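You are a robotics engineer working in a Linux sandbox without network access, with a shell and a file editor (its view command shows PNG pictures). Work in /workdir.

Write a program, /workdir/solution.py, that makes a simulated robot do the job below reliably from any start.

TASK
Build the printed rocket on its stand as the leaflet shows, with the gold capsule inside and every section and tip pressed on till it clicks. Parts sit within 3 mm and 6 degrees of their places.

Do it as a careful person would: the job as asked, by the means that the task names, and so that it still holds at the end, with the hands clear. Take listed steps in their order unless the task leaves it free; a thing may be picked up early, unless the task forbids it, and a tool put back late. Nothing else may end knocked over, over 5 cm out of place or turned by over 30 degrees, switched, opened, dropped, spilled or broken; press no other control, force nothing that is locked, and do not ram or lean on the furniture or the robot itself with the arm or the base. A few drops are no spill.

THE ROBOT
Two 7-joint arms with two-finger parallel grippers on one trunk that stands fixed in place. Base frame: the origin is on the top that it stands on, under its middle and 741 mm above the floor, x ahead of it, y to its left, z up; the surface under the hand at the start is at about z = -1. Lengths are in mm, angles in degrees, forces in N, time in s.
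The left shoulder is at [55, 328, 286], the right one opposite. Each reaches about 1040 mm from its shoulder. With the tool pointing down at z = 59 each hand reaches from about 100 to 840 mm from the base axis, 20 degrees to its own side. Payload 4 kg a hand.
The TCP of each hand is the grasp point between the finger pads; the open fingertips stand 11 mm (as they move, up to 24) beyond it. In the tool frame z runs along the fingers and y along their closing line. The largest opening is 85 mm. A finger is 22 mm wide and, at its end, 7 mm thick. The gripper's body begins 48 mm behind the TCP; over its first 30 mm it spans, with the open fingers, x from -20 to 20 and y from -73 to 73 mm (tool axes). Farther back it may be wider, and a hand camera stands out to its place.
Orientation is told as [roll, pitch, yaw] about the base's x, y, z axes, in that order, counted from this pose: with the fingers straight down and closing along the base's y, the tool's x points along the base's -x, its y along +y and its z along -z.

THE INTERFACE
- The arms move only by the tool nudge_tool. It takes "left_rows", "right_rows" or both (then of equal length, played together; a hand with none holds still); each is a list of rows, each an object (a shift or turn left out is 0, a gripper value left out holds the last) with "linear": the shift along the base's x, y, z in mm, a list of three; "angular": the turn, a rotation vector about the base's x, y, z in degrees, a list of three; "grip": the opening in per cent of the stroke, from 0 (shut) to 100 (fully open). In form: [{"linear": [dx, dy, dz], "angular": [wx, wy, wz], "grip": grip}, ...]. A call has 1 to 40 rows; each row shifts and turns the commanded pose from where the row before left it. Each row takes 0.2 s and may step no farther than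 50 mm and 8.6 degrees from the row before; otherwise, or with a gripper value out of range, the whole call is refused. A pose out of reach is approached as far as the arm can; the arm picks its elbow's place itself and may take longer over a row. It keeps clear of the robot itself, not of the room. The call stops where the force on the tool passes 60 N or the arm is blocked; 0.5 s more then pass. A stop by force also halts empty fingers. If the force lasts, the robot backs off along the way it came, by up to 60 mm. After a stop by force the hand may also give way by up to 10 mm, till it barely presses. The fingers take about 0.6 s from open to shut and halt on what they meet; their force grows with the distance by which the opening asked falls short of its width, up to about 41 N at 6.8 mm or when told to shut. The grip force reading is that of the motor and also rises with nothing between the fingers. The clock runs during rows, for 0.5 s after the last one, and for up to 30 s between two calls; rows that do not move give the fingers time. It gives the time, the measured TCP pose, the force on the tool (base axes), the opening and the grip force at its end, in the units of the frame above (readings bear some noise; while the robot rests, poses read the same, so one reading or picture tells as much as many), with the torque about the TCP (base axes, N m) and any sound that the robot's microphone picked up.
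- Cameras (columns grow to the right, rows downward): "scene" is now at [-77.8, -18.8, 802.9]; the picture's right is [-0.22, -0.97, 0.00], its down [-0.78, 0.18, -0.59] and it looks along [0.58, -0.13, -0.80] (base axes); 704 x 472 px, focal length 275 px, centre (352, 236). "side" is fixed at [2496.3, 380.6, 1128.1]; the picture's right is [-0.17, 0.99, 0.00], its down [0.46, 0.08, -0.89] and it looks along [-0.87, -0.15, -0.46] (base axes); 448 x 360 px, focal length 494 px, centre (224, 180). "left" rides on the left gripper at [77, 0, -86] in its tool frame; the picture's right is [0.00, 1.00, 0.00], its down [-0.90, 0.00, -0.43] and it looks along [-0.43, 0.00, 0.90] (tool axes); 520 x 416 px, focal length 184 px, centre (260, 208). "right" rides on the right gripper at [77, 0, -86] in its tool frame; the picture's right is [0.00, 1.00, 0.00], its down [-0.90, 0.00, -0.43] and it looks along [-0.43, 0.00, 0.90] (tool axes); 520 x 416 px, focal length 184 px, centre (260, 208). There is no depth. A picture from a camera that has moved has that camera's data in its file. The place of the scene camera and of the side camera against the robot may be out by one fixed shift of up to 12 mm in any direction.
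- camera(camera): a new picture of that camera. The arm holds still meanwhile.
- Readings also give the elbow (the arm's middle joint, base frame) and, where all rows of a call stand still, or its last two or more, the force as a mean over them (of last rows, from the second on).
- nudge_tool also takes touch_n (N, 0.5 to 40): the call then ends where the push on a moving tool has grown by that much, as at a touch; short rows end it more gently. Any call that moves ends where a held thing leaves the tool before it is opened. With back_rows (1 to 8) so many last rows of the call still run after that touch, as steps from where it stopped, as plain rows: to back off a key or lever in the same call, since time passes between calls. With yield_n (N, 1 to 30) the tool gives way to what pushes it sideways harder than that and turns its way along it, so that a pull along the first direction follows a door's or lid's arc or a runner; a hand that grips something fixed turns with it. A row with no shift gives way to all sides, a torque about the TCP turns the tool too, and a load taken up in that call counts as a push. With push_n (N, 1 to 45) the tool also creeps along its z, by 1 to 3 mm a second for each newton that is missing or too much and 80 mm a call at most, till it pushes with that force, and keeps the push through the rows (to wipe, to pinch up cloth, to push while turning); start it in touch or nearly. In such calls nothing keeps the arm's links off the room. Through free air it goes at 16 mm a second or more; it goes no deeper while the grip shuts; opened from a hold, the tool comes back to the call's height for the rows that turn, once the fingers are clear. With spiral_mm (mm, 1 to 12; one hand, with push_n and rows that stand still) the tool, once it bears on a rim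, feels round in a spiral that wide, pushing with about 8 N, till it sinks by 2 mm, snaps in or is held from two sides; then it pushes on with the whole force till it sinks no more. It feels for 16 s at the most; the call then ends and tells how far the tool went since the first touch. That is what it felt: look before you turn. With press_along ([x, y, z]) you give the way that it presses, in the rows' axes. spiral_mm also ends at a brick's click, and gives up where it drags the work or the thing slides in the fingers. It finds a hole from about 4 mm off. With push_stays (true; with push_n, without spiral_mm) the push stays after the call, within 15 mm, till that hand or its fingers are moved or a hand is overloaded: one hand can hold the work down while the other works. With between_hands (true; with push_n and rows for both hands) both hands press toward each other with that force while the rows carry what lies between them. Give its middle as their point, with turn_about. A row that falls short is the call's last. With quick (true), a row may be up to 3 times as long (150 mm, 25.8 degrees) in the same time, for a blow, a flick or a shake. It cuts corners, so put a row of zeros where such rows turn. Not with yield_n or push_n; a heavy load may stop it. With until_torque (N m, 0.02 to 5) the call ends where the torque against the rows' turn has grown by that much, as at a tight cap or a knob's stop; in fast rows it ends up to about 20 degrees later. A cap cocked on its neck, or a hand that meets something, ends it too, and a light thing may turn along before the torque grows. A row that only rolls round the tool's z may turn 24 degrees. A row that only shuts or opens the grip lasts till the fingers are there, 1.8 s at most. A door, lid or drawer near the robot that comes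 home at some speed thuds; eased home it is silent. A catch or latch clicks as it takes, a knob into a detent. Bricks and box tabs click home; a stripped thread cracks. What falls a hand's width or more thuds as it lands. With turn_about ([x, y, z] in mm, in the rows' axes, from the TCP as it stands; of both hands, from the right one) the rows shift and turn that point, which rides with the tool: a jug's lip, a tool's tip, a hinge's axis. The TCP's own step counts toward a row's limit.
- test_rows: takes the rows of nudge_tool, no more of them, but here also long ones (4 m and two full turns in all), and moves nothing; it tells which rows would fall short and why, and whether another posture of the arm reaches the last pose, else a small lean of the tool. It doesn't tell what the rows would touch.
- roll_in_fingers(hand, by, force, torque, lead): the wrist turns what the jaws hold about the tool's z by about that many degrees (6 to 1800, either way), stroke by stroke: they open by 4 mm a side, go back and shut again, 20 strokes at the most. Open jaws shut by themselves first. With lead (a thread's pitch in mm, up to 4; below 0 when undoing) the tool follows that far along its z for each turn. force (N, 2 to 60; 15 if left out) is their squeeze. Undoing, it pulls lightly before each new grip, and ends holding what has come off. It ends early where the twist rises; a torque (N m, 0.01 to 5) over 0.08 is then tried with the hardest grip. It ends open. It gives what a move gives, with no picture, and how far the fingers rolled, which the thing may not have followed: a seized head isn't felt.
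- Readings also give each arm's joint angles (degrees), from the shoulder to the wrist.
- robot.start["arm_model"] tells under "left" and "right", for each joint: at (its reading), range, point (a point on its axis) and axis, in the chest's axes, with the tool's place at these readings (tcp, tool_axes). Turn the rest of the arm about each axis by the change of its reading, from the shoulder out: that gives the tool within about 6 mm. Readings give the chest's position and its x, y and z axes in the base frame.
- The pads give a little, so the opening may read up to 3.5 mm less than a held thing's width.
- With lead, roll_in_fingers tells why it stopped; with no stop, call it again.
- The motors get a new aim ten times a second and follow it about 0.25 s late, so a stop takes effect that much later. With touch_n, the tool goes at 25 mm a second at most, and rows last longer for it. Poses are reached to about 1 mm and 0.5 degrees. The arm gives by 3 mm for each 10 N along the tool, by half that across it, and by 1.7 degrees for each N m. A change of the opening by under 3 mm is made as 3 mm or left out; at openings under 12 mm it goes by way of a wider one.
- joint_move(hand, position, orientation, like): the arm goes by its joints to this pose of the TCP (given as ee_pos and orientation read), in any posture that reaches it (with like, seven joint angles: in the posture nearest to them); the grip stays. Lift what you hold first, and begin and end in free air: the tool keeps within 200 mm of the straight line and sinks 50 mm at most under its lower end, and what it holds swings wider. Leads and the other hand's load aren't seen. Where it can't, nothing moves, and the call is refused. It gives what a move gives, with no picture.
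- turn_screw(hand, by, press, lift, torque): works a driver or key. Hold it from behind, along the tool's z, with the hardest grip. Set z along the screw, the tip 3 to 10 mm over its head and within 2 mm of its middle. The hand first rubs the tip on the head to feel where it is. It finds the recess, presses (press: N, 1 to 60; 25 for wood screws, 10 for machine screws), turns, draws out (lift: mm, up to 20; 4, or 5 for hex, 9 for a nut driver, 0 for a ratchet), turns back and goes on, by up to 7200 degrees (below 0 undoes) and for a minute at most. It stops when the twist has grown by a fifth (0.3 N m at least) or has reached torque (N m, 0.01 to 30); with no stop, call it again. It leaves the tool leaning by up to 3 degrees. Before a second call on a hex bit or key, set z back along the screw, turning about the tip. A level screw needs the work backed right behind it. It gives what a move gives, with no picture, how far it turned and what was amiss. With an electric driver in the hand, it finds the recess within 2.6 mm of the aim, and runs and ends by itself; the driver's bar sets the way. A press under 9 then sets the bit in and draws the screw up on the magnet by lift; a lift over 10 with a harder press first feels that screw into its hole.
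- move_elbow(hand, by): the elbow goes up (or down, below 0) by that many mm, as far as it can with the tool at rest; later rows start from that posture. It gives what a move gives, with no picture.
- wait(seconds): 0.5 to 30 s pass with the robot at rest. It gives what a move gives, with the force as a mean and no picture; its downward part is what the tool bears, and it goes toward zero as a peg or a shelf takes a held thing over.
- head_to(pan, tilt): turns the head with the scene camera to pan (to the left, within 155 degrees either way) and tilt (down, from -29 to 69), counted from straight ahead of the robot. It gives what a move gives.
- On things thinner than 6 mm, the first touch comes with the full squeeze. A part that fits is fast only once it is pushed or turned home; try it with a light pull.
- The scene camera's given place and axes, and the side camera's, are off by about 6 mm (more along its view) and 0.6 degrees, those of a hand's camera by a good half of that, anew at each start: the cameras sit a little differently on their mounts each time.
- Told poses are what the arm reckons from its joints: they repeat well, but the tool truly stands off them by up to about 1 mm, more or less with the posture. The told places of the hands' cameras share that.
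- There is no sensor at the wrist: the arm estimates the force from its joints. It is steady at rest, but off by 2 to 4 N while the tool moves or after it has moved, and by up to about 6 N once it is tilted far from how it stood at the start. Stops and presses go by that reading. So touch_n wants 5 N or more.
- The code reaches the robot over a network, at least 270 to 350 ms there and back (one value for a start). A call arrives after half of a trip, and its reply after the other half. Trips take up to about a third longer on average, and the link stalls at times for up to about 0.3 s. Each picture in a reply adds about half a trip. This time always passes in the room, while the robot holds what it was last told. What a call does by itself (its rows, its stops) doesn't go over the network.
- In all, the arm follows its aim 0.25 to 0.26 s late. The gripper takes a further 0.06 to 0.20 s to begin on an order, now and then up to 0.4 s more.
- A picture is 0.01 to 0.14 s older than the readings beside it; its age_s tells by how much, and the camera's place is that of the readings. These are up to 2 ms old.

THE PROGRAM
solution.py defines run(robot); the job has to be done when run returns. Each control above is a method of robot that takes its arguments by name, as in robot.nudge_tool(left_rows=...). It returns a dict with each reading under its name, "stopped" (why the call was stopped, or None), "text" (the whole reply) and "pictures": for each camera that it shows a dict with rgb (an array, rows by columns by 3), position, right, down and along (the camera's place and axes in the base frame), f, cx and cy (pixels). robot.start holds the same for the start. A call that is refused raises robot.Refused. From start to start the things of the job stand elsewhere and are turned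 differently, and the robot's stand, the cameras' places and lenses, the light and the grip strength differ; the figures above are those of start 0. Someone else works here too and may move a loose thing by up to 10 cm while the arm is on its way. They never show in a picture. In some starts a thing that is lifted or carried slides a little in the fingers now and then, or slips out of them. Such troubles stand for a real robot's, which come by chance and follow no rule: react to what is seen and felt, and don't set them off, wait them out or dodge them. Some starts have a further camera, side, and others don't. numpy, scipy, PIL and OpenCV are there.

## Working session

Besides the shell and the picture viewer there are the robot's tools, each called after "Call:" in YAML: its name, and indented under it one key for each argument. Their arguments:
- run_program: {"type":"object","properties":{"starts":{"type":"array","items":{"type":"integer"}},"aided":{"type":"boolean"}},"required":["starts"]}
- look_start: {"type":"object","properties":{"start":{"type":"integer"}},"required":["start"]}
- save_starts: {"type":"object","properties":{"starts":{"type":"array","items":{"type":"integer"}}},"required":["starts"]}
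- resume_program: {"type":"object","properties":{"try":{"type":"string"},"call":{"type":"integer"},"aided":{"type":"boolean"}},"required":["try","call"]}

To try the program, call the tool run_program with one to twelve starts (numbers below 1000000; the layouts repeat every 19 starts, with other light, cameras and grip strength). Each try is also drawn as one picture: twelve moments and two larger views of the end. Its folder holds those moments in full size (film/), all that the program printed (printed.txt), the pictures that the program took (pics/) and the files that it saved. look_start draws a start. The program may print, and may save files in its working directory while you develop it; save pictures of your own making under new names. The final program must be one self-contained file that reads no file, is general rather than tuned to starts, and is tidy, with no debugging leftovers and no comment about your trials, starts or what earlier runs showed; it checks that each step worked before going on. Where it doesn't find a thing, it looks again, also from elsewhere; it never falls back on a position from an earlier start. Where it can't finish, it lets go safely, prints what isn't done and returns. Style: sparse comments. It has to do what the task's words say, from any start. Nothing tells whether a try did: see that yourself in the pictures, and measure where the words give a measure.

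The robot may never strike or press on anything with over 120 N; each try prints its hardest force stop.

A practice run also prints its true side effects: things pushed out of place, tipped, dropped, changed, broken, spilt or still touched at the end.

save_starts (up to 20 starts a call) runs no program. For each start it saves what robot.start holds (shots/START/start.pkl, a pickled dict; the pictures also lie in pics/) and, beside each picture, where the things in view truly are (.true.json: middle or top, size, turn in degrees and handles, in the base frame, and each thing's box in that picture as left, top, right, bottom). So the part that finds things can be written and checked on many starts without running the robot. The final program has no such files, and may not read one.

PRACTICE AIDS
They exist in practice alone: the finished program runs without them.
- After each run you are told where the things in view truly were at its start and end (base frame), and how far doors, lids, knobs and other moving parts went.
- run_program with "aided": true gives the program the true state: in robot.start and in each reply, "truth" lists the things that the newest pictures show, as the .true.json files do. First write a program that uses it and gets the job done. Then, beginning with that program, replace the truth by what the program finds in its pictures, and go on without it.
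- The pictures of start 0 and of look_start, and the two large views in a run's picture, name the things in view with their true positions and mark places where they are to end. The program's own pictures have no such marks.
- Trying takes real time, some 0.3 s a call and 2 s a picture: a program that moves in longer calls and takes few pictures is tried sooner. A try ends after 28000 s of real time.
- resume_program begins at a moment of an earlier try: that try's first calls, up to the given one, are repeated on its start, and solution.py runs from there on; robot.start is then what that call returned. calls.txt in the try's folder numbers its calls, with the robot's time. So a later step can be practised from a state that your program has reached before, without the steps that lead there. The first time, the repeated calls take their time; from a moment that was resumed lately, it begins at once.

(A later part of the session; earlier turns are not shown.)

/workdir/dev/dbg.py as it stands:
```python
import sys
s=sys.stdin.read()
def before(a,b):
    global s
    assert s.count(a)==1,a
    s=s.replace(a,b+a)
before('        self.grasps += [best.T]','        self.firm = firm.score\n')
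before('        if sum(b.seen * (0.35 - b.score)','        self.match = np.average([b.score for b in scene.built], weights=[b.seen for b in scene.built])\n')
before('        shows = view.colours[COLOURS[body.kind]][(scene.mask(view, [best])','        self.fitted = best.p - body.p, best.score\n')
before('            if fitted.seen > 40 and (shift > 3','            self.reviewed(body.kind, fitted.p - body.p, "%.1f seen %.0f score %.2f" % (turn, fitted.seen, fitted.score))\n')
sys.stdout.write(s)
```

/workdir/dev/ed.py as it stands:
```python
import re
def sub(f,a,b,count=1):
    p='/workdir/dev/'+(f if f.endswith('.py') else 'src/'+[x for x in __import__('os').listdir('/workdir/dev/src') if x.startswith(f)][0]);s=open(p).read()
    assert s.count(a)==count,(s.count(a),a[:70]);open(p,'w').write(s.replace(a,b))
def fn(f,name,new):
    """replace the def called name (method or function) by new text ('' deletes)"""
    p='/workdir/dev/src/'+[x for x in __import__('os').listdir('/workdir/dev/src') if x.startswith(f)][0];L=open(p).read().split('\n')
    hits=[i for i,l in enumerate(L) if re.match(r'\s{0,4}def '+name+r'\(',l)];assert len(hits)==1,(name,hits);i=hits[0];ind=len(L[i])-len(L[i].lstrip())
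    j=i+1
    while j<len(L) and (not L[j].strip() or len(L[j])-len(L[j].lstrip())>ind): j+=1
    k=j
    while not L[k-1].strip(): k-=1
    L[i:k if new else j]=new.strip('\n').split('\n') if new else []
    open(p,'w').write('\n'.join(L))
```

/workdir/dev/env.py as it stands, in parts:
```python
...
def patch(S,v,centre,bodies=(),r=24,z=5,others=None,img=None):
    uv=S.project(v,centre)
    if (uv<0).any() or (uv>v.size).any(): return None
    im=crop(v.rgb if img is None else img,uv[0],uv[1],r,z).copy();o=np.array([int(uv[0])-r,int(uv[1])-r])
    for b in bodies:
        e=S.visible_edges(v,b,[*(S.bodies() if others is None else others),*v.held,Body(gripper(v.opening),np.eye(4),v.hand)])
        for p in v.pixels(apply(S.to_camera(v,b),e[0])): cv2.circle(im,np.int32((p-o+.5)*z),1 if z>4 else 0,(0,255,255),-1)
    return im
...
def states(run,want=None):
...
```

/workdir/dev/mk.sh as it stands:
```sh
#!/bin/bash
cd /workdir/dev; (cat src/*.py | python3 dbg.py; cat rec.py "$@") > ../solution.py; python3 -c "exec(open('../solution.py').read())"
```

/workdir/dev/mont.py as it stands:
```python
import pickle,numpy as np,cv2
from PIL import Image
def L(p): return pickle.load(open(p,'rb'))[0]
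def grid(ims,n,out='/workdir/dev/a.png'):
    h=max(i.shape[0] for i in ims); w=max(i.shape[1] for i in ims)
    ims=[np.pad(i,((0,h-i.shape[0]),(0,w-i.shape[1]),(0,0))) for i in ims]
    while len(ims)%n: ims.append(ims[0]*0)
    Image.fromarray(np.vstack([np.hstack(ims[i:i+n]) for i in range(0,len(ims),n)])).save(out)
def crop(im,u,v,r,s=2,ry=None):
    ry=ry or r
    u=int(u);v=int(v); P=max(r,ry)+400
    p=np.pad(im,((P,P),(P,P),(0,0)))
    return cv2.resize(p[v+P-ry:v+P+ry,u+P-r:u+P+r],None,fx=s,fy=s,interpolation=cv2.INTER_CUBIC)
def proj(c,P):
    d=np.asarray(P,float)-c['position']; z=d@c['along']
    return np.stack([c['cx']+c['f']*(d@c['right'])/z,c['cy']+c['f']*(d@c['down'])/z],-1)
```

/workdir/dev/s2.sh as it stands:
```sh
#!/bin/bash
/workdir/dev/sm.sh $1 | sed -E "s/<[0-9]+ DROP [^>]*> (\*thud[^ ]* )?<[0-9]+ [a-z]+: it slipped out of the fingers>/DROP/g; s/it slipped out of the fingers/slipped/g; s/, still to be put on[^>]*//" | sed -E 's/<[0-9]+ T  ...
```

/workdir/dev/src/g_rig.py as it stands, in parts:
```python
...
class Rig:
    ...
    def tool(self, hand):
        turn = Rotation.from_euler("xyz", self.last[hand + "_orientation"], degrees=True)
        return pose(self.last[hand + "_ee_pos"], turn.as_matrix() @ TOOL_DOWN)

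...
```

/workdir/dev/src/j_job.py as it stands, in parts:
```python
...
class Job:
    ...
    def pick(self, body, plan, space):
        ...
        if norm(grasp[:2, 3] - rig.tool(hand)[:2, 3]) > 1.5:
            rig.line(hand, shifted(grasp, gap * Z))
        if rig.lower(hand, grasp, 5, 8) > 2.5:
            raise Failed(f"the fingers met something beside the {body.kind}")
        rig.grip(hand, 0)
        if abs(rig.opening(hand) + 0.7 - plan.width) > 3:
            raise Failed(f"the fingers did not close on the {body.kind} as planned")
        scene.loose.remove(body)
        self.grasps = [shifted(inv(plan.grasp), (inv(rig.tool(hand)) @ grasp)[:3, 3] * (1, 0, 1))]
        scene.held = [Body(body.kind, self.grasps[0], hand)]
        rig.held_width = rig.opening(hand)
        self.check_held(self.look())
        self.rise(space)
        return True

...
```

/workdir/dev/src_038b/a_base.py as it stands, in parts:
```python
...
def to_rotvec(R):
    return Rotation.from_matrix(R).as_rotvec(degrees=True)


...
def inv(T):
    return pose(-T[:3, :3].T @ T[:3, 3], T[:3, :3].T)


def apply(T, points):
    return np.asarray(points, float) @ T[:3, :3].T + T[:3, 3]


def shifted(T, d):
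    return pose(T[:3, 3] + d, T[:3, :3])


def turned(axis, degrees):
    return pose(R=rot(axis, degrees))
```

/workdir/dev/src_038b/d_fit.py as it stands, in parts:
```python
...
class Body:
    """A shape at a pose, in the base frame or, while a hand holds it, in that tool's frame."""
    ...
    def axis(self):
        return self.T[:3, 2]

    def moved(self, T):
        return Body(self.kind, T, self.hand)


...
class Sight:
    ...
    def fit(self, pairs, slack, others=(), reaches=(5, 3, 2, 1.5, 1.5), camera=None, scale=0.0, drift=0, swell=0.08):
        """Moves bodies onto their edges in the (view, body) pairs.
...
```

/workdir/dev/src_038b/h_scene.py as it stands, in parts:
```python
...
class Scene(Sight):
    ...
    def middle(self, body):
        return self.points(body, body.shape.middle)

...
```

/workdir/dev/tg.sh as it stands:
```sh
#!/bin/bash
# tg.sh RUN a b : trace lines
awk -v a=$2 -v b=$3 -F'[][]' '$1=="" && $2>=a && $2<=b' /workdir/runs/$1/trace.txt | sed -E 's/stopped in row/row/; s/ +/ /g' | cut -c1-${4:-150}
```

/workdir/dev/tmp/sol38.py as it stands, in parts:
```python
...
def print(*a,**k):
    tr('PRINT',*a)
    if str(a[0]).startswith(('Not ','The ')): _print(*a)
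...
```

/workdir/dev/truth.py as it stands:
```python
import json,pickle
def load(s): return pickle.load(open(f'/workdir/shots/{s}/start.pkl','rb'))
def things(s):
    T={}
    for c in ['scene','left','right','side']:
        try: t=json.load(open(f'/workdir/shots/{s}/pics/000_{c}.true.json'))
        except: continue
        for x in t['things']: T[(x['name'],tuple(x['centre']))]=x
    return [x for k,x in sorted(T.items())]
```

Call:
run_program:
  starts: [28,30,31,32]
  aided: true

```text
start 28: the program ran to its end; ended at 1139 s after 599 calls; force stops 0; side effects: none; picture: runs/039_start28/film.png
truly, at the start (base frame, mm): rocket stand middle [457.0, -4.0, 13.0], turned -83.0 degrees; tail section middle [283.0, -237.0, 23.0], turned -12.0 degrees; fin middle [352.0, -57.0, 20.0], turned 31.0 degrees; fin middle [334.0, -27.0, 20.0], turned 31.0 degrees; fin middle [315.0, 4.0, 20.0], turned 31.0 degrees; fin middle [297.0, 35.0, 20.0], turned 31.0 degrees; capsule middle [654.0, 33.0, 6.0], turned 79.0 degrees; booster middle [453.0, 151.0, 28.0], turned 1.0 degrees; booster middle [842.0, 19.0, 28.0], turned -177.0 degrees; collar middle [394.0, 128.0, 5.0], turned -157.0 degrees; tank section middle [589.0, 62.0, 16.0], turned 142.0 degrees; band middle [667.0, -95.0, 5.0], turned -111.0 degrees; cabin section middle [780.0, 67.0, 11.0], turned -165.0 degrees; nose cone middle [745.0, -6.0, 14.0], turned -68.0 degrees; booster tip middle [518.0, 131.0, 4.0], turned 27.0 degrees; booster tip middle [314.0, -122.0, 4.0], turned 167.0 degrees
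truly, at the end (base frame, mm): rocket stand middle [458.0, -3.0, 13.0], turned -83.0 degrees; tail section middle [458.0, -3.0, 44.0], turned 7.0 degrees; fin middle [454.0, 33.0, 43.0], turned 97.0 degrees; fin middle [494.0, 1.0, 43.0], turned 7.0 degrees; fin middle [462.0, -39.0, 43.0], turned -83.0 degrees; fin middle [422.0, -7.0, 43.0], turned -173.0 degrees; booster middle [428.0, 20.0, 50.0], turned 23.0 degrees; booster middle [488.0, -26.0, 50.0], turned -80.0 degrees; collar middle [458.0, -3.0, 76.0], turned -129.0 degrees; tank section middle [458.0, -3.0, 100.0], turned 175.0 degrees; band middle [458.0, -3.0, 124.0], turned -120.0 degrees; cabin section middle [458.0, -3.0, 143.0], turned -174.0 degrees; nose cone middle [458.0, -3.0, 180.0], turned 67.0 degrees; booster tip middle [488.0, -26.0, 90.0], turned 159.0 degrees; booster tip middle [428.0, 20.0, 91.0], turned -12.0 degrees; leaflet middle [483.0, 315.0, 134.0], turned 14.0 degrees
The rocket is built.

start 30: the program ran to its end; ended at 1351 s after 662 calls; force stops 0; side effects: none; picture: runs/039_start30/film.png
truly, at the start (base frame, mm): rocket stand middle [582.0, -20.0, 13.0], turned -71.0 degrees; tail section middle [217.0, -191.0, 23.0], turned 174.0 degrees; fin middle [295.0, -66.0, 20.0], turned -8.0 degrees; fin middle [301.0, -26.0, 20.0], turned -8.0 degrees; fin middle [306.0, 13.0, 20.0], turned -8.0 degrees; fin middle [312.0, 52.0, 20.0], turned -8.0 degrees; capsule middle [757.0, -287.0, 6.0], turned 19.0 degrees; booster middle [765.0, -143.0, 28.0], turned -141.0 degrees; booster middle [837.0, -145.0, 28.0], turned 34.0 degrees; collar middle [338.0, -265.0, 5.0], turned 152.0 degrees; tank section middle [496.0, -191.0, 16.0],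 turned -130.0 degrees; band middle [700.0, -100.0, 5.0], turned 94.0 degrees; cabin section middle [581.0, -199.0, 11.0], turned 121.0 degrees; nose cone middle [746.0, 11.0, 15.0], turned -175.0 degrees; booster tip middle [129.0, 21.0, 4.0], turned 116.0 degrees; booster tip middle [375.0, 80.0, 4.0], turned -121.0 degrees
truly, at the end (base frame, mm): rocket stand middle [582.0, -19.0, 13.0], turned -71.0 degrees; tail section middle [582.0, -19.0, 45.0], turned 109.0 degrees; fin middle [548.0, -31.0, 43.0], turned -161.0 degrees; fin middle [616.0, -8.0, 43.0], turned 19.0 degrees; fin middle [594.0, -53.0, 43.0], turned -71.0 degrees; fin middle [571.0, 15.0, 43.0], turned 109.0 degrees; capsule middle [757.0, -287.0, 6.0], turned 19.0 degrees; booster middle [616.0, -36.0, 50.0], turned -30.0 degrees; booster middle [548.0, -2.0, 50.0], turned 7.0 degrees; collar middle [582.0, -19.0, 76.0], turned -92.0 degrees; tank section middle [496.0, -191.0, 16.0], turned -130.0 degrees; band middle [700.0, -100.0, 5.0], turned 94.0 degrees; cabin section middle [581.0, -199.0, 11.0], turned 121.0 degrees; nose cone middle [746.0, 11.0, 15.0], turned -175.0 degrees; booster tip middle [31.0, 49.0, 5.0], turned 97.0 degrees; booster tip middle [548.0, -2.0, 90.0], turned -30.0 degrees
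Not done, still to be put on: tip, tank, band, cabin, capsule, nose

start 31: the program ran to its end; ended at 1816 s after 786 calls; force stops 0; side effects: rk tank on the floor; picture: runs/039_start31/film.png
truly, at the start (base frame, mm): rocket stand middle [385.0, -104.0, 17.0], turned 80.0 degrees; tail section middle [63.0, 203.0, 27.0], turned -82.0 degrees; fin middle [239.0, -101.0, 24.0], turned -5.0 degrees; fin middle [242.0, -63.0, 24.0], turned -5.0 degrees; fin middle [245.0, -26.0, 24.0], turned -5.0 degrees; fin middle [248.0, 11.0, 24.0], turned -5.0 degrees; capsule middle [346.0, 22.0, 10.0], turned -132.0 degrees; booster middle [646.0, -112.0, 33.0], turned -51.0 degrees; booster middle [733.0, 27.0, 33.0], turned -36.0 degrees; collar middle [402.0, 21.0, 8.0], turned -168.0 degrees; tank section middle [285.0, -274.0, 20.0], turned -133.0 degrees; band middle [702.0, -273.0, 8.0], turned -134.0 degrees; cabin section middle [445.0, -254.0, 15.0], turned -101.0 degrees; nose cone middle [583.0, 32.0, 19.0], turned 69.0 degrees; booster tip middle [305.0, 68.0, 7.0], turned -82.0 degrees; booster tip middle [231.0, 72.0, 7.0], turned -160.0 degrees
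truly, at the end (base frame, mm): rocket stand middle [385.0, -104.0, 17.0], turned 80.0 degrees; tail section middle [385.0, -104.0, 50.0], turned 172.0 degrees; fin middle [391.0, -66.0, 49.0], turned 81.0 degrees; fin middle [347.0, -98.0, 49.0], turned 171.0 degrees; fin middle [381.0, -141.0, 49.0], turned -93.0 degrees; fin middle [422.0, -110.0, 49.0], turned -9.0 degrees; capsule middle [322.0, 48.0, 5.0], turned -141.0 degrees; booster middle [362.0, -71.0, 56.0], turned -90.0 degrees; booster middle [408.0, -136.0, 56.0], turned 59.0 degrees; collar middle [385.0, -104.0, 83.0], turned 124.0 degrees; tank section middle [2803.0, 137.0, -718.0], turned 76.0 degrees; band middle [702.0, -273.0, 8.0], turned -134.0 degrees; cabin section middle [445.0, -254.0, 15.0], turned -101.0 degrees; nose cone middle [583.0, 32.0, 19.0], turned 69.0 degrees; booster tip middle [362.0, -71.0, 98.0], turned 10.0 degrees; booster tip middle [408.0, -136.0, 99.0], turned -58.0 degrees
Not done, still to be put on: tank, band, cabin, capsule, nose

start 32: the program ran to its end; ended at 1506 s after 716 calls; force stops 0; side effects: none; picture: runs/039_start32/film.png
truly, at the start (base frame, mm): rocket stand middle [571.0, -224.0, 20.0], turned 29.0 degrees; tail section middle [369.0, -221.0, 31.0], turned -158.0 degrees; fin middle [271.0, -92.0, 27.0], turned -28.0 degrees; fin middle [288.0, -60.0, 27.0], turned -28.0 degrees; fin middle [306.0, -28.0, 27.0], turned -28.0 degrees; fin middle [323.0, 5.0, 27.0], turned -28.0 degrees; capsule middle [714.0, -144.0, 13.0], turned -95.0 degrees; booster middle [525.0, 75.0, 36.0], turned -105.0 degrees; booster middle [731.0, 17.0, 36.0], turned 112.0 degrees; collar middle [421.0, 22.0, 11.0], turned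 138.0 degrees; tank section middle [953.0, -128.0, 23.0], turned 44.0 degrees; band middle [740.0, -49.0, 11.0], turned 166.0 degrees; cabin section middle [910.0, -20.0, 18.0], turned 176.0 degrees; nose cone middle [597.0, -83.0, 22.0], turned -24.0 degrees; booster tip middle [606.0, 13.0, 10.0], turned 94.0 degrees; booster tip middle [405.0, -82.0, 10.0], turned 132.0 degrees
truly, at the end (base frame, mm): rocket stand middle [572.0, -224.0, 20.0], turned 29.0 degrees; tail section middle [572.0, -224.0, 54.0], turned -150.0 degrees; fin middle [538.0, -243.0, 52.0], turned -150.0 degrees; fin middle [553.0, -190.0, 52.0], turned 120.0 degrees; fin middle [606.0, -205.0, 52.0], turned 30.0 degrees; fin middle [590.0, -258.0, 52.0], turned -63.0 degrees; capsule middle [572.0, -224.0, 183.0], turned -110.0 degrees; booster middle [582.0, -184.0, 60.0], turned -72.0 degrees; booster middle [560.0, -263.0, 60.0], turned 56.0 degrees; collar middle [572.0, -224.0, 87.0], turned 122.0 degrees; tank section middle [572.0, -224.0, 113.0], turned -72.0 degrees; band middle [572.0, -224.0, 140.0], turned -165.0 degrees; cabin section middle [572.0, -224.0, 160.0], turned 157.0 degrees; nose cone middle [572.0, -224.0, 200.0], turned 19.0 degrees; booster tip middle [582.0, -184.0, 103.0], turned 8.0 degrees; booster tip middle [560.0, -263.0, 103.0], turned -101.0 degrees
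The rocket is built.
```

```bash
cd /workdir/dev && ./s2.sh 039
```

```text
== 039_start28
|131:col R0/0 DROP |145:col search R0/0 |221:tip stage R1/1 |239:tip R59/55 *thud0 <254 tip: slipped> |256:tip search R54/60 *12 p19/4.9 p36/0.0 |311:tip stage R6/6 DROP |326:tip search stage R16/4 |352:tip R39/55 <368 T [-3.1  1.7 -0.4] tilt 9/1 booster tip> p19/2.7 *14 p36/1.3 |386:tan R0/0 SLID |539:nos R55/38 <598 The rocket is built.>
== 039_start30
|28:tai R15/15 DROP |43:tai search stage R36/30 |72:tai R37/52 <123 tail: the tail does not go in> |132:tai R45/45 <183 tail: the tail does not go in> |253:fin R0/0 DROP |268:fin search R0/0 |301:fin stage R0/0 DROP |316:fin search stage R0/0 |341:fin stage R30/60 |380:col R8/8 DROP |395:col search stage R45/45 |469:boo R15/15 DROP |483:boo search R23/22 |535:tip R54/60 DROP |551:tip search R59/55 p19/2.4 *20 p36/3.6 |597:tip stage R14/4 DROP |612:tip search stage drag <645 tip: the tip is out of reach> |646:tip stage drag <646 tip: the tip is out of reach> |647:tip stage drag <647 tip: the tip is out of reach> |648:tip stage drag <648 tip: the tip is out of reach> |649:tip stage drag <649 tip: the tip is out of reach> |650:tip stage drag <650 tip: the tip is out of reach> |651:tip stage drag <651 tip: the tip is out of reach> |652:tip stage drag <652 tip: the tip is out of reach> |653:tip stage drag <653 tip: the tip is out of reach> |654:tip stage drag <654 tip: the tip is out of reach> |655:tip stage drag <655 tip: the tip is out of reach> |656:tip stage drag <656 tip: the tip is out of reach> |657:tip stage drag <657 tip: the tip is out of reach> <661 Not done>
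== 039_start31
|31:tai R23/23 DROP |46:tai search stage R32/15 |119:fin R7/7 DROP |133:fin search R7/8 |188:fin stage L43/38 |218:fin stage L38/52 |262:col R0/0 DROP |276:col search stage R45/45 |331:boo R15/15 v [0.2 0.3 0.1] 0.53 |375:tip L56/60 DROP |392:tip search stage drag |437:tip stage drag |457:tip stage L20/58 |486:tip R5/5 p19/2.1 *26 p36/4.0 |534:tip stage R9/9 |554:tip R56/60 *11 p19/5.1 p36/0.1 |587:tan R15/15 DROP |602:tan search search search <778 tank: the tank was not found anywhere> <782 Not done>
== 039_start32
|50:fin R15/15 <59 fin: slipped> |61:fin search R8/7 |135:fin R8/8 <145 fin: slipped> |148:fin search R8/8 |240:boo R15/15 DROP |254:boo search stage drag |306:tip R54/60 *15 p36/5.3 |331:tip stage R1/1 DROP |346:tip search R43/50 *19 p36/6.5 |387:tan R37/38 DROP |402:tan search stage R45/45 |520:cab R37/38 DROP |535:cab search R22/22 |608:nos R35/60 DROP |623:nos search stage R13/0 |649:nos R60/60 <712 The rocket is built.>
```

```bash
cd /workdir/dev && ./tg.sh 039_start30 40 92 170; ./tg.sh 039_start30 123 146 170;  ./tg.sh 039_start30 183 215 170
```

```text
[40] PRINT DROP [ 220. -189. 134.]
[41] PRINT tail: it slipped out of the fingers
[41] recover 
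[43] add =========== tail
[43] search 
[54] inspect -> True tail [ 189.6 -165.1 16. ] yaw -106.9 tilt 89.9 q0.81 cpu 5
[54] stage 
[54] pick tail [ 189.6 -165.1 16. ] yaw -106.9 tilt 89.9 q0.81 right cost 78 lean 36/30 w 56.9
[58] confirm -> True tail [ 189.7 -164.9 16.1] yaw -106.6 tilt 89.9 q0.67
[60] confirm -> True tail [ 189.5 -165. 15.9] yaw -106.9 tilt 89.9 q0.62
[61] lower -> short 0.4 off [-0.3 -0.1] at [ 164.2 -149.6 26.7] F [-1.3 0.6 1.1] op 68.9 t 170 
[63] check_held -> False [ 0.2 28.4 13.1] ax [ 0. -57.3 0.1] score 0.81/0.81
[64] pick -> True at [ 164.6 -149.3 115.7] F [-1.5 0.3 -0.2] op 56.7 t 175 
[64] set_down 
[67] check_held -> False [ 0.2 28.5 13.1] ax [ -0. -57.3 0.1] score 0.80/0.80
[70] lower -> short 7.9 off [ 0.5 -0.2] at [436.3 -78.6 27.3] F [-0.4 1.5 2.2] op 56.7 t 190 row 3 (right hand): the force on the to
[72] add =========== tail
[72] pick tail [444.2 -50.4 16.1] yaw -30.0 tilt 90.0 q0.00 right cost 107 lean 37/52 w 43.1
[76] confirm -> True tail [446.8 -51.9 16.1] yaw -30.7 tilt 90.0 q0.65
[78] confirm -> True tail [446.4 -51.7 16.1] yaw -30.2 tilt 90.0 q0.65
[79] lower -> short -0.1 off [-0.7 0.4] at [421.6 -92.8 26.9] F [0.9 1.2 1.3] op 55.9 t 212 
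[81] check_held -> False [31.4 0.2 38.1] ax [-45.4 -0.3 -35. ] score 0.71/0.71
[82] pick -> True at [422.5 -93.3 115.6] F [-0.2 -0.1 -1.5] op 43.2 t 217 
[86] check_held -> False [31.4 0.3 38.2] ax [-45.3 -0.4 -35.1] score 0.72/0.72
[86] sight_rocket -> 0.76 drift [-0. 0. 0.2] stand [581.9 -19.5] 108.9 own [ 0. -0.] 0.0
[88] check_held -> False [31.4 0.3 38.2] ax [-45.3 -0.4 -35.1] score 0.73/0.73
[88] sight_rocket -> 0.67 drift [-0. -0. 0.] stand [581.9 -19.4] 108.7 own [-0. 0.] -0.0
[90] lower -> short 2.4 off [0.4 0. ] at [572.9 -13.7 76.4] F [-3.9 0.5 5.5] op 43.2 t 233 
[92] check_held -> False [31.4 0.3 38.2] ax [-45.3 -0.4 -35.1] score 0.74/0.74
[92] sight_rocket -> 0.69 drift [0. 0. 0.2] stand [581.9 -19.5] 108.8 own [-0. 0.] 0.0
[123] PRINT tail: the tail does not go in
[123] recover 
[124] set_down 
[127] check_held -> False [31.4 0.2 38.2] ax [-45.4 -0.2 -34.9] score 0.74/0.74
[130] lower -> short 8.1 off [-0.4 -0.1] at [194.3 120.8 27.2] F [-1.4 0.6 0.6] op 43.2 t 294 row 3 (right hand): the force on the to
[132] add =========== tail
[132] pick tail [146.6 120. 16.1] yaw -90.0 tilt 90.0 q0.00 right cost 81 lean 45/45 w 43.1
[135] confirm -> True tail [146.1 122.1 16.1] yaw -90.5 tilt 90.0 q0.62
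[137] confirm -> True tail [146.1 121.6 16.1] yaw -90.2 tilt 90.0 q0.60
[138] lower -> short 0.5 off [-0.2 0.1] at [195. 121.6 25.7] F [-0.5 -0.2 2.6] op 54.9 t 306 
[140] check_held -> False [27.7 -0. 41.3] ax [-40.6 0.5 -40.5] score 0.69/0.69
[141] pick -> True at [195.3 122. 113.7] F [-2. 0.2 -0.1] op 42.9 t 311 
[144] check_held -> False [27.7 -0. 41.2] ax [-40.5 0.2 -40.5] score 0.70/0.70
[144] sight_rocket -> 0.74 drift [ 0. -0. 0.3] stand [581.7 -19.5] 108.8 own [-0. 0.] 0.0
[146] check_held -> False [27.7 -0. 41.3] ax [-40.5 0.1 -40.6] score 0.68/0.68
[146] sight_rocket -> 0.65 drift [-0. 0. 0.4] stand [581.8 -19.6] 108.8 own [ 0. -0.] 0.0
[183] PRINT tail: the tail does not go in
[183] recover 
[184] set_down 
[187] check_held -> False [28.5 0.2 41.9] ax [-42.7 0.2 -38.2] score 0.72/0.56
[188] TRUTH held err [-1.8 0.3 -0.7] tilt 3/0 tail section
[190] lower -> short 8.2 off [-0. -0.] at [126.6 138.6 43.9] F [-0.5 0.3 0.5] op 42.9 t 391 row 4 (right hand): the force on the to
[192] add =========== tail
[192] pick tail [115. 135. -5.5] yaw 135.0 tilt 0.0 q0.00 right cost 13 lean 8/8 w 43.1
[196] confirm -> True tail [115.7 135.8 -5.5] yaw 134.1 tilt 0.0 q0.73
[198] confirm -> True tail [115.8 135.8 -5.5] yaw 134.3 tilt 0.0 q0.69
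[199] lower -> short -0.5 off [-0.5 0.1] at [116.5 135.4 44.7] F [-0.1 0.4 -0.5] op 55.6 t 407 
[201] check_held -> False [ 5.6 0.2 50.2] ax [ -7.7 -0.2 -56.8] score 0.67/0.67
[202] pick -> True at [116.8 135.5 134. ] F [-1.6 -0.4 1.2] op 43.2 t 412 
[204] check_held -> False [ 5.7 0.2 50.2] ax [ -7.8 -0.1 -56.8] score 0.73/0.73
[204] sight_rocket -> 0.61 drift [ 0. -0. 0.1] stand [582. -19.3] 108.9 own [0. 0.] 0.0
[206] check_held -> False [ 5.7 0.3 50.2] ax [ -7.8 -0.2 -56.8] score 0.79/0.79
[206] sight_rocket -> 0.69 drift [-0. 0.1 0. ] stand [582. -19.7] 108.9 own [ 0. -0.] 0.0
[208] lower -> short 0.1 off [-0.5 -0.3] at [582.4 -20.8 76.3] F [-1.6 1.8 -1.3] op 43.2 t 422 
[210] lower -> short 2.8 off [-0.1 -0.2] at [582.8 -20.7 66.8] F [-0.2 2.3 2.1] op 43.2 t 426 row 3 (right hand): the force on the to
[213] sight_rocket -> 0.77 drift [0. 0. 0.3] stand [582. -19.7] 109.0 own [ 0.1 -0.1] -0.1
[213] verify -> [ 0.2 -0.1 0.2] 0.83
[213] add =========== fin
[213] pick fin [283.6 16. -1.3] yaw -8.2 tilt 0.0 q0.63 right cost 29 lean 0/0 w 3.9
```

```bash
cd /workdir/dev && cat d5.py; sed -n 50,80p env.py; cat > q.py <<'EOF'
exec(open('env.py').read())
ims=[]
for n,S,v in states('039_start30',[78,81,88,140,146]):
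    b=(S.held or [b for b in S.loose if b.kind=='tail'])[0]
    c=apply(v.tool,S.middle(b)) if b.hand else S.middle(b)
    ims.append(patch(S,v,c,[b],r=60,z=3))
    if b.hand:
        out=[]
        for sp in range(0,90,10):
            c=b.moved(b.T@turned(Z,sp));spin=0.3+3*abs(b.axis)
            S.fit([(v,c)],{c:[.3,.3,.3,spin[0],.5,spin[2]]},S.built,(3,2,1.5),swell=.2);out.append('%d:%.2f(%.0f)'%(sp,c.score,to_rotvec((inv(b.T)@c.T)[:3,:3])[2]))
        print(n,*out)
grid(ims,3,'a.png')
EOF
python3 q.py
```

```text
# d5.py RUN x,y,z n1 n2 ... [RUN x,y,z n ...] [- r zoom]: crops round a world point
__name__='x';exec(open('ov.py').read())
ims=[];a=sys.argv[1:];r,z=45,3
if '-' in a: i=a.index('-');r,z=[float(x) for x in a[i+1:]];a=a[:i]
G=[]
for x in a:
    if '_' in x: run=x
    elif ',' in x: G.append((run,np.array(eval(x),float),[]))
    else: G[-1][2].append(int(x))
for run,P,ns in G:
    N=[e[0] for e in read_log(glob.glob(f'/workdir/runs/{run}')[0]+'/states.pkl')];want={min(N,key=lambda m:abs(m-n)) for n in ns}
    for n,S,v in states(run,lambda e:e[0] in want):
        c=[*np.clip(S.project(v,P),0,v.size).round(),r,z];ims+=[overlay(S,v,c,[],str(n)),overlay(S,v,c)]
        if n==max(want): break
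grid(ims[::2]+ims[1::2],len(ims)//2)
            except EOFError: return
            if e[3] not in ST or (want and not want(ST[e[3]])): continue
            n,mounts,scale,floor,G,leaf,racks,hand,tool,drift,op=ST[e[3]]
            S=__import__('copy').copy(S0);S.mounts,S.scale,S.floor=mounts,scale,floor
            for g in G: setattr(S,g,[Body(*b) for b in G[g]])
            S.leaflet=[Body(LEAFLET,T) for T in leaf];S.racks=[Body(RACK,T) for T in racks]
            v=View(hand,_unpack(e[2])['pictures'][hand],tool,op);v.drift=drift;v.held=S.held;v.truth=e[2].get('truth');yield n,S,vTraceback (most recent call last):
  File "/workdir/dev/q.py", line 3, in <module>
    for n,S,v in states('039_start30',[78,81,88,140,146]):
                 ~~~~~~^^^^^^^^^^^^^^^^^^^^^^^^^^^^^^^^^^
  File "<string>", line 51, in states
TypeError: 'list' object is not callable
```

```bash
cd /workdir/dev && cat mont.py | head -30; sed -i "s/states('039_start30',\[78,81,88,140,146\])/states('039_start30',lambda e:e[0] in [60,78,81,88,140,146])/; s/grid(ims,3,'a.png')/grid(ims,3)/" q.py && python3 q.py
```

```text
import pickle,numpy as np,cv2
from PIL import Image
def L(p): return pickle.load(open(p,'rb'))[0]
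def grid(ims,n,out='/workdir/dev/a.png'):
    h=max(i.shape[0] for i in ims); w=max(i.shape[1] for i in ims)
    ims=[np.pad(i,((0,h-i.shape[0]),(0,w-i.shape[1]),(0,0))) for i in ims]
    while len(ims)%n: ims.append(ims[0]*0)
    Image.fromarray(np.vstack([np.hstack(ims[i:i+n]) for i in range(0,len(ims),n)])).save(out)
def crop(im,u,v,r,s=2,ry=None):
    ry=ry or r
    u=int(u);v=int(v); P=max(r,ry)+400
    p=np.pad(im,((P,P),(P,P),(0,0)))
    return cv2.resize(p[v+P-ry:v+P+ry,u+P-r:u+P+r],None,fx=s,fy=s,interpolation=cv2.INTER_CUBIC)
def proj(c,P):
    d=np.asarray(P,float)-c['position']; z=d@c['along']
    return np.stack([c['cx']+c['f']*(d@c['right'])/z,c['cy']+c['f']*(d@c['down'])/z],-1)
81 0:0.71(0) 10:0.61(9) 20:0.68(20) 30:0.72(30) 40:0.72(40) 50:0.73(50) 60:0.69(61) 70:0.77(67) 80:0.86(78)
88 0:0.73(0) 10:0.66(10) 20:0.73(20) 30:0.76(30) 40:0.75(40) 50:0.76(49) 60:0.73(61) 70:0.79(67) 80:0.88(78)
140 0:0.69(-0) 10:0.62(12) 20:0.62(19) 30:0.67(30) 40:0.68(40) 50:0.65(50) 60:0.62(61) 70:0.69(66) 80:0.77(77)
146 0:0.68(-0) 10:0.57(10) 20:0.58(21) 30:0.63(30) 40:0.65(40) 50:0.66(50) 60:0.68(61) 70:0.65(69) 80:0.77(78)
```

View /workdir/dev/a.png

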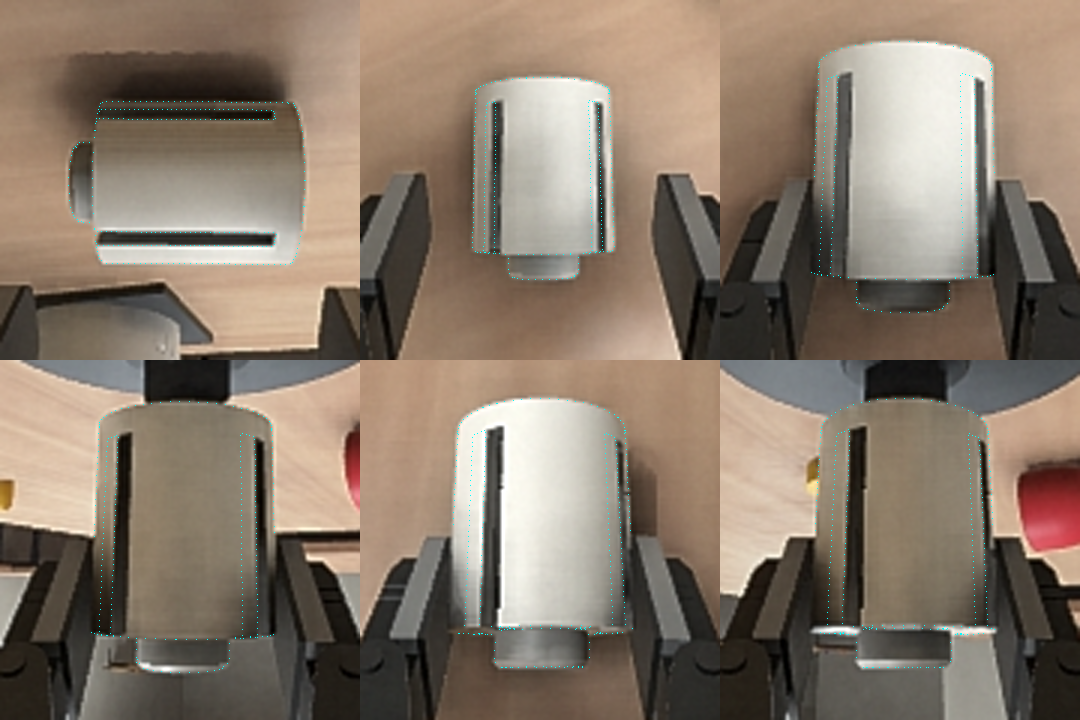

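```bash
cd /workdir/dev && cat > e.py <<'EOF'
from ed import *
sub('j','''        self.grasps = [shifted(inv(plan.grasp), (inv(rig.tool(hand)) @ grasp)[:3, 3] * (1, 0, 1))]
        scene.held = [Body(body.kind, self.grasps[0], hand)]
''','''        in_hand = shifted(inv(plan.grasp), (inv(rig.tool(hand)) @ grasp)[:3, 3] * (1, 0, 1))
        rolls = range(-40, 41, 10) if body.kind == "tail" and abs(body.axis[2]) < 0.9 else [0]
        self.grasps, scene.held = [in_hand @ turned(Z, roll) for roll in rolls], [Body(body.kind, in_hand, hand)]
''')
EOF
python3 e.py; ./tg.sh 039_start30 610 646 150; python3 d5.py 039_start30 31,49,5 630 636 640 644 - 70 2
```

```text
[610] PRINT tip: it slipped out of the fingers
[610] recover 
[612] add =========== tip
[612] search 
[624] inspect -> False 
[645] inspect -> True tip [26.9 47.9 10.2] yaw 50.7 tilt 66.2 q0.46
[645] stage 
[645] drag 
[645] PRINT tip: the tip is out of reach
[645] recover 
[646] add =========== tip
[646] stage 
[646] drag 
[646] PRINT tip: the tip is out of reach
[646] recover 
```

View /workdir/dev/a.png

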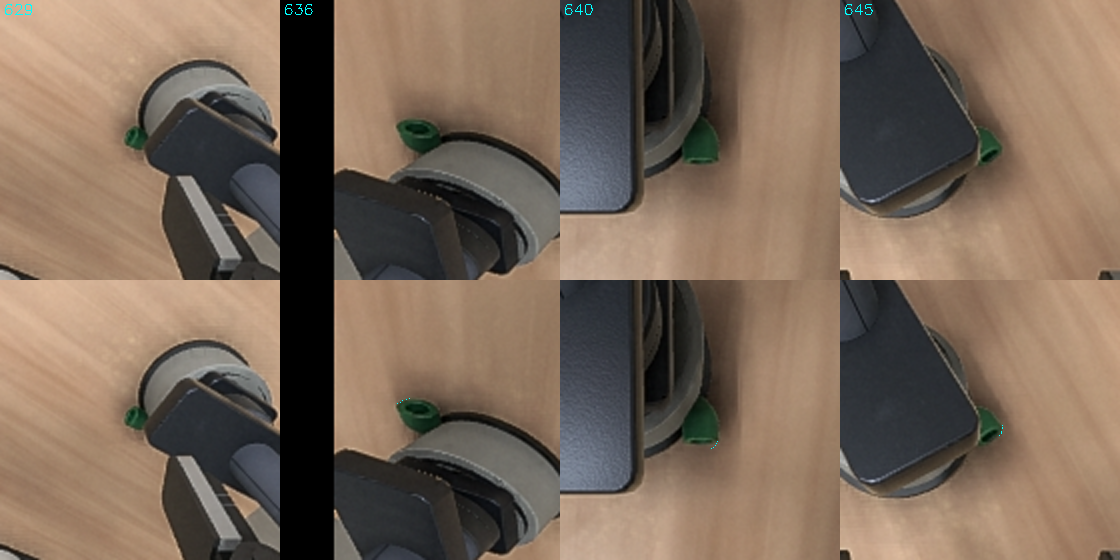

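```bash
cd /workdir/dev && ./mk.sh tr.py
```

```text
(no output)
```

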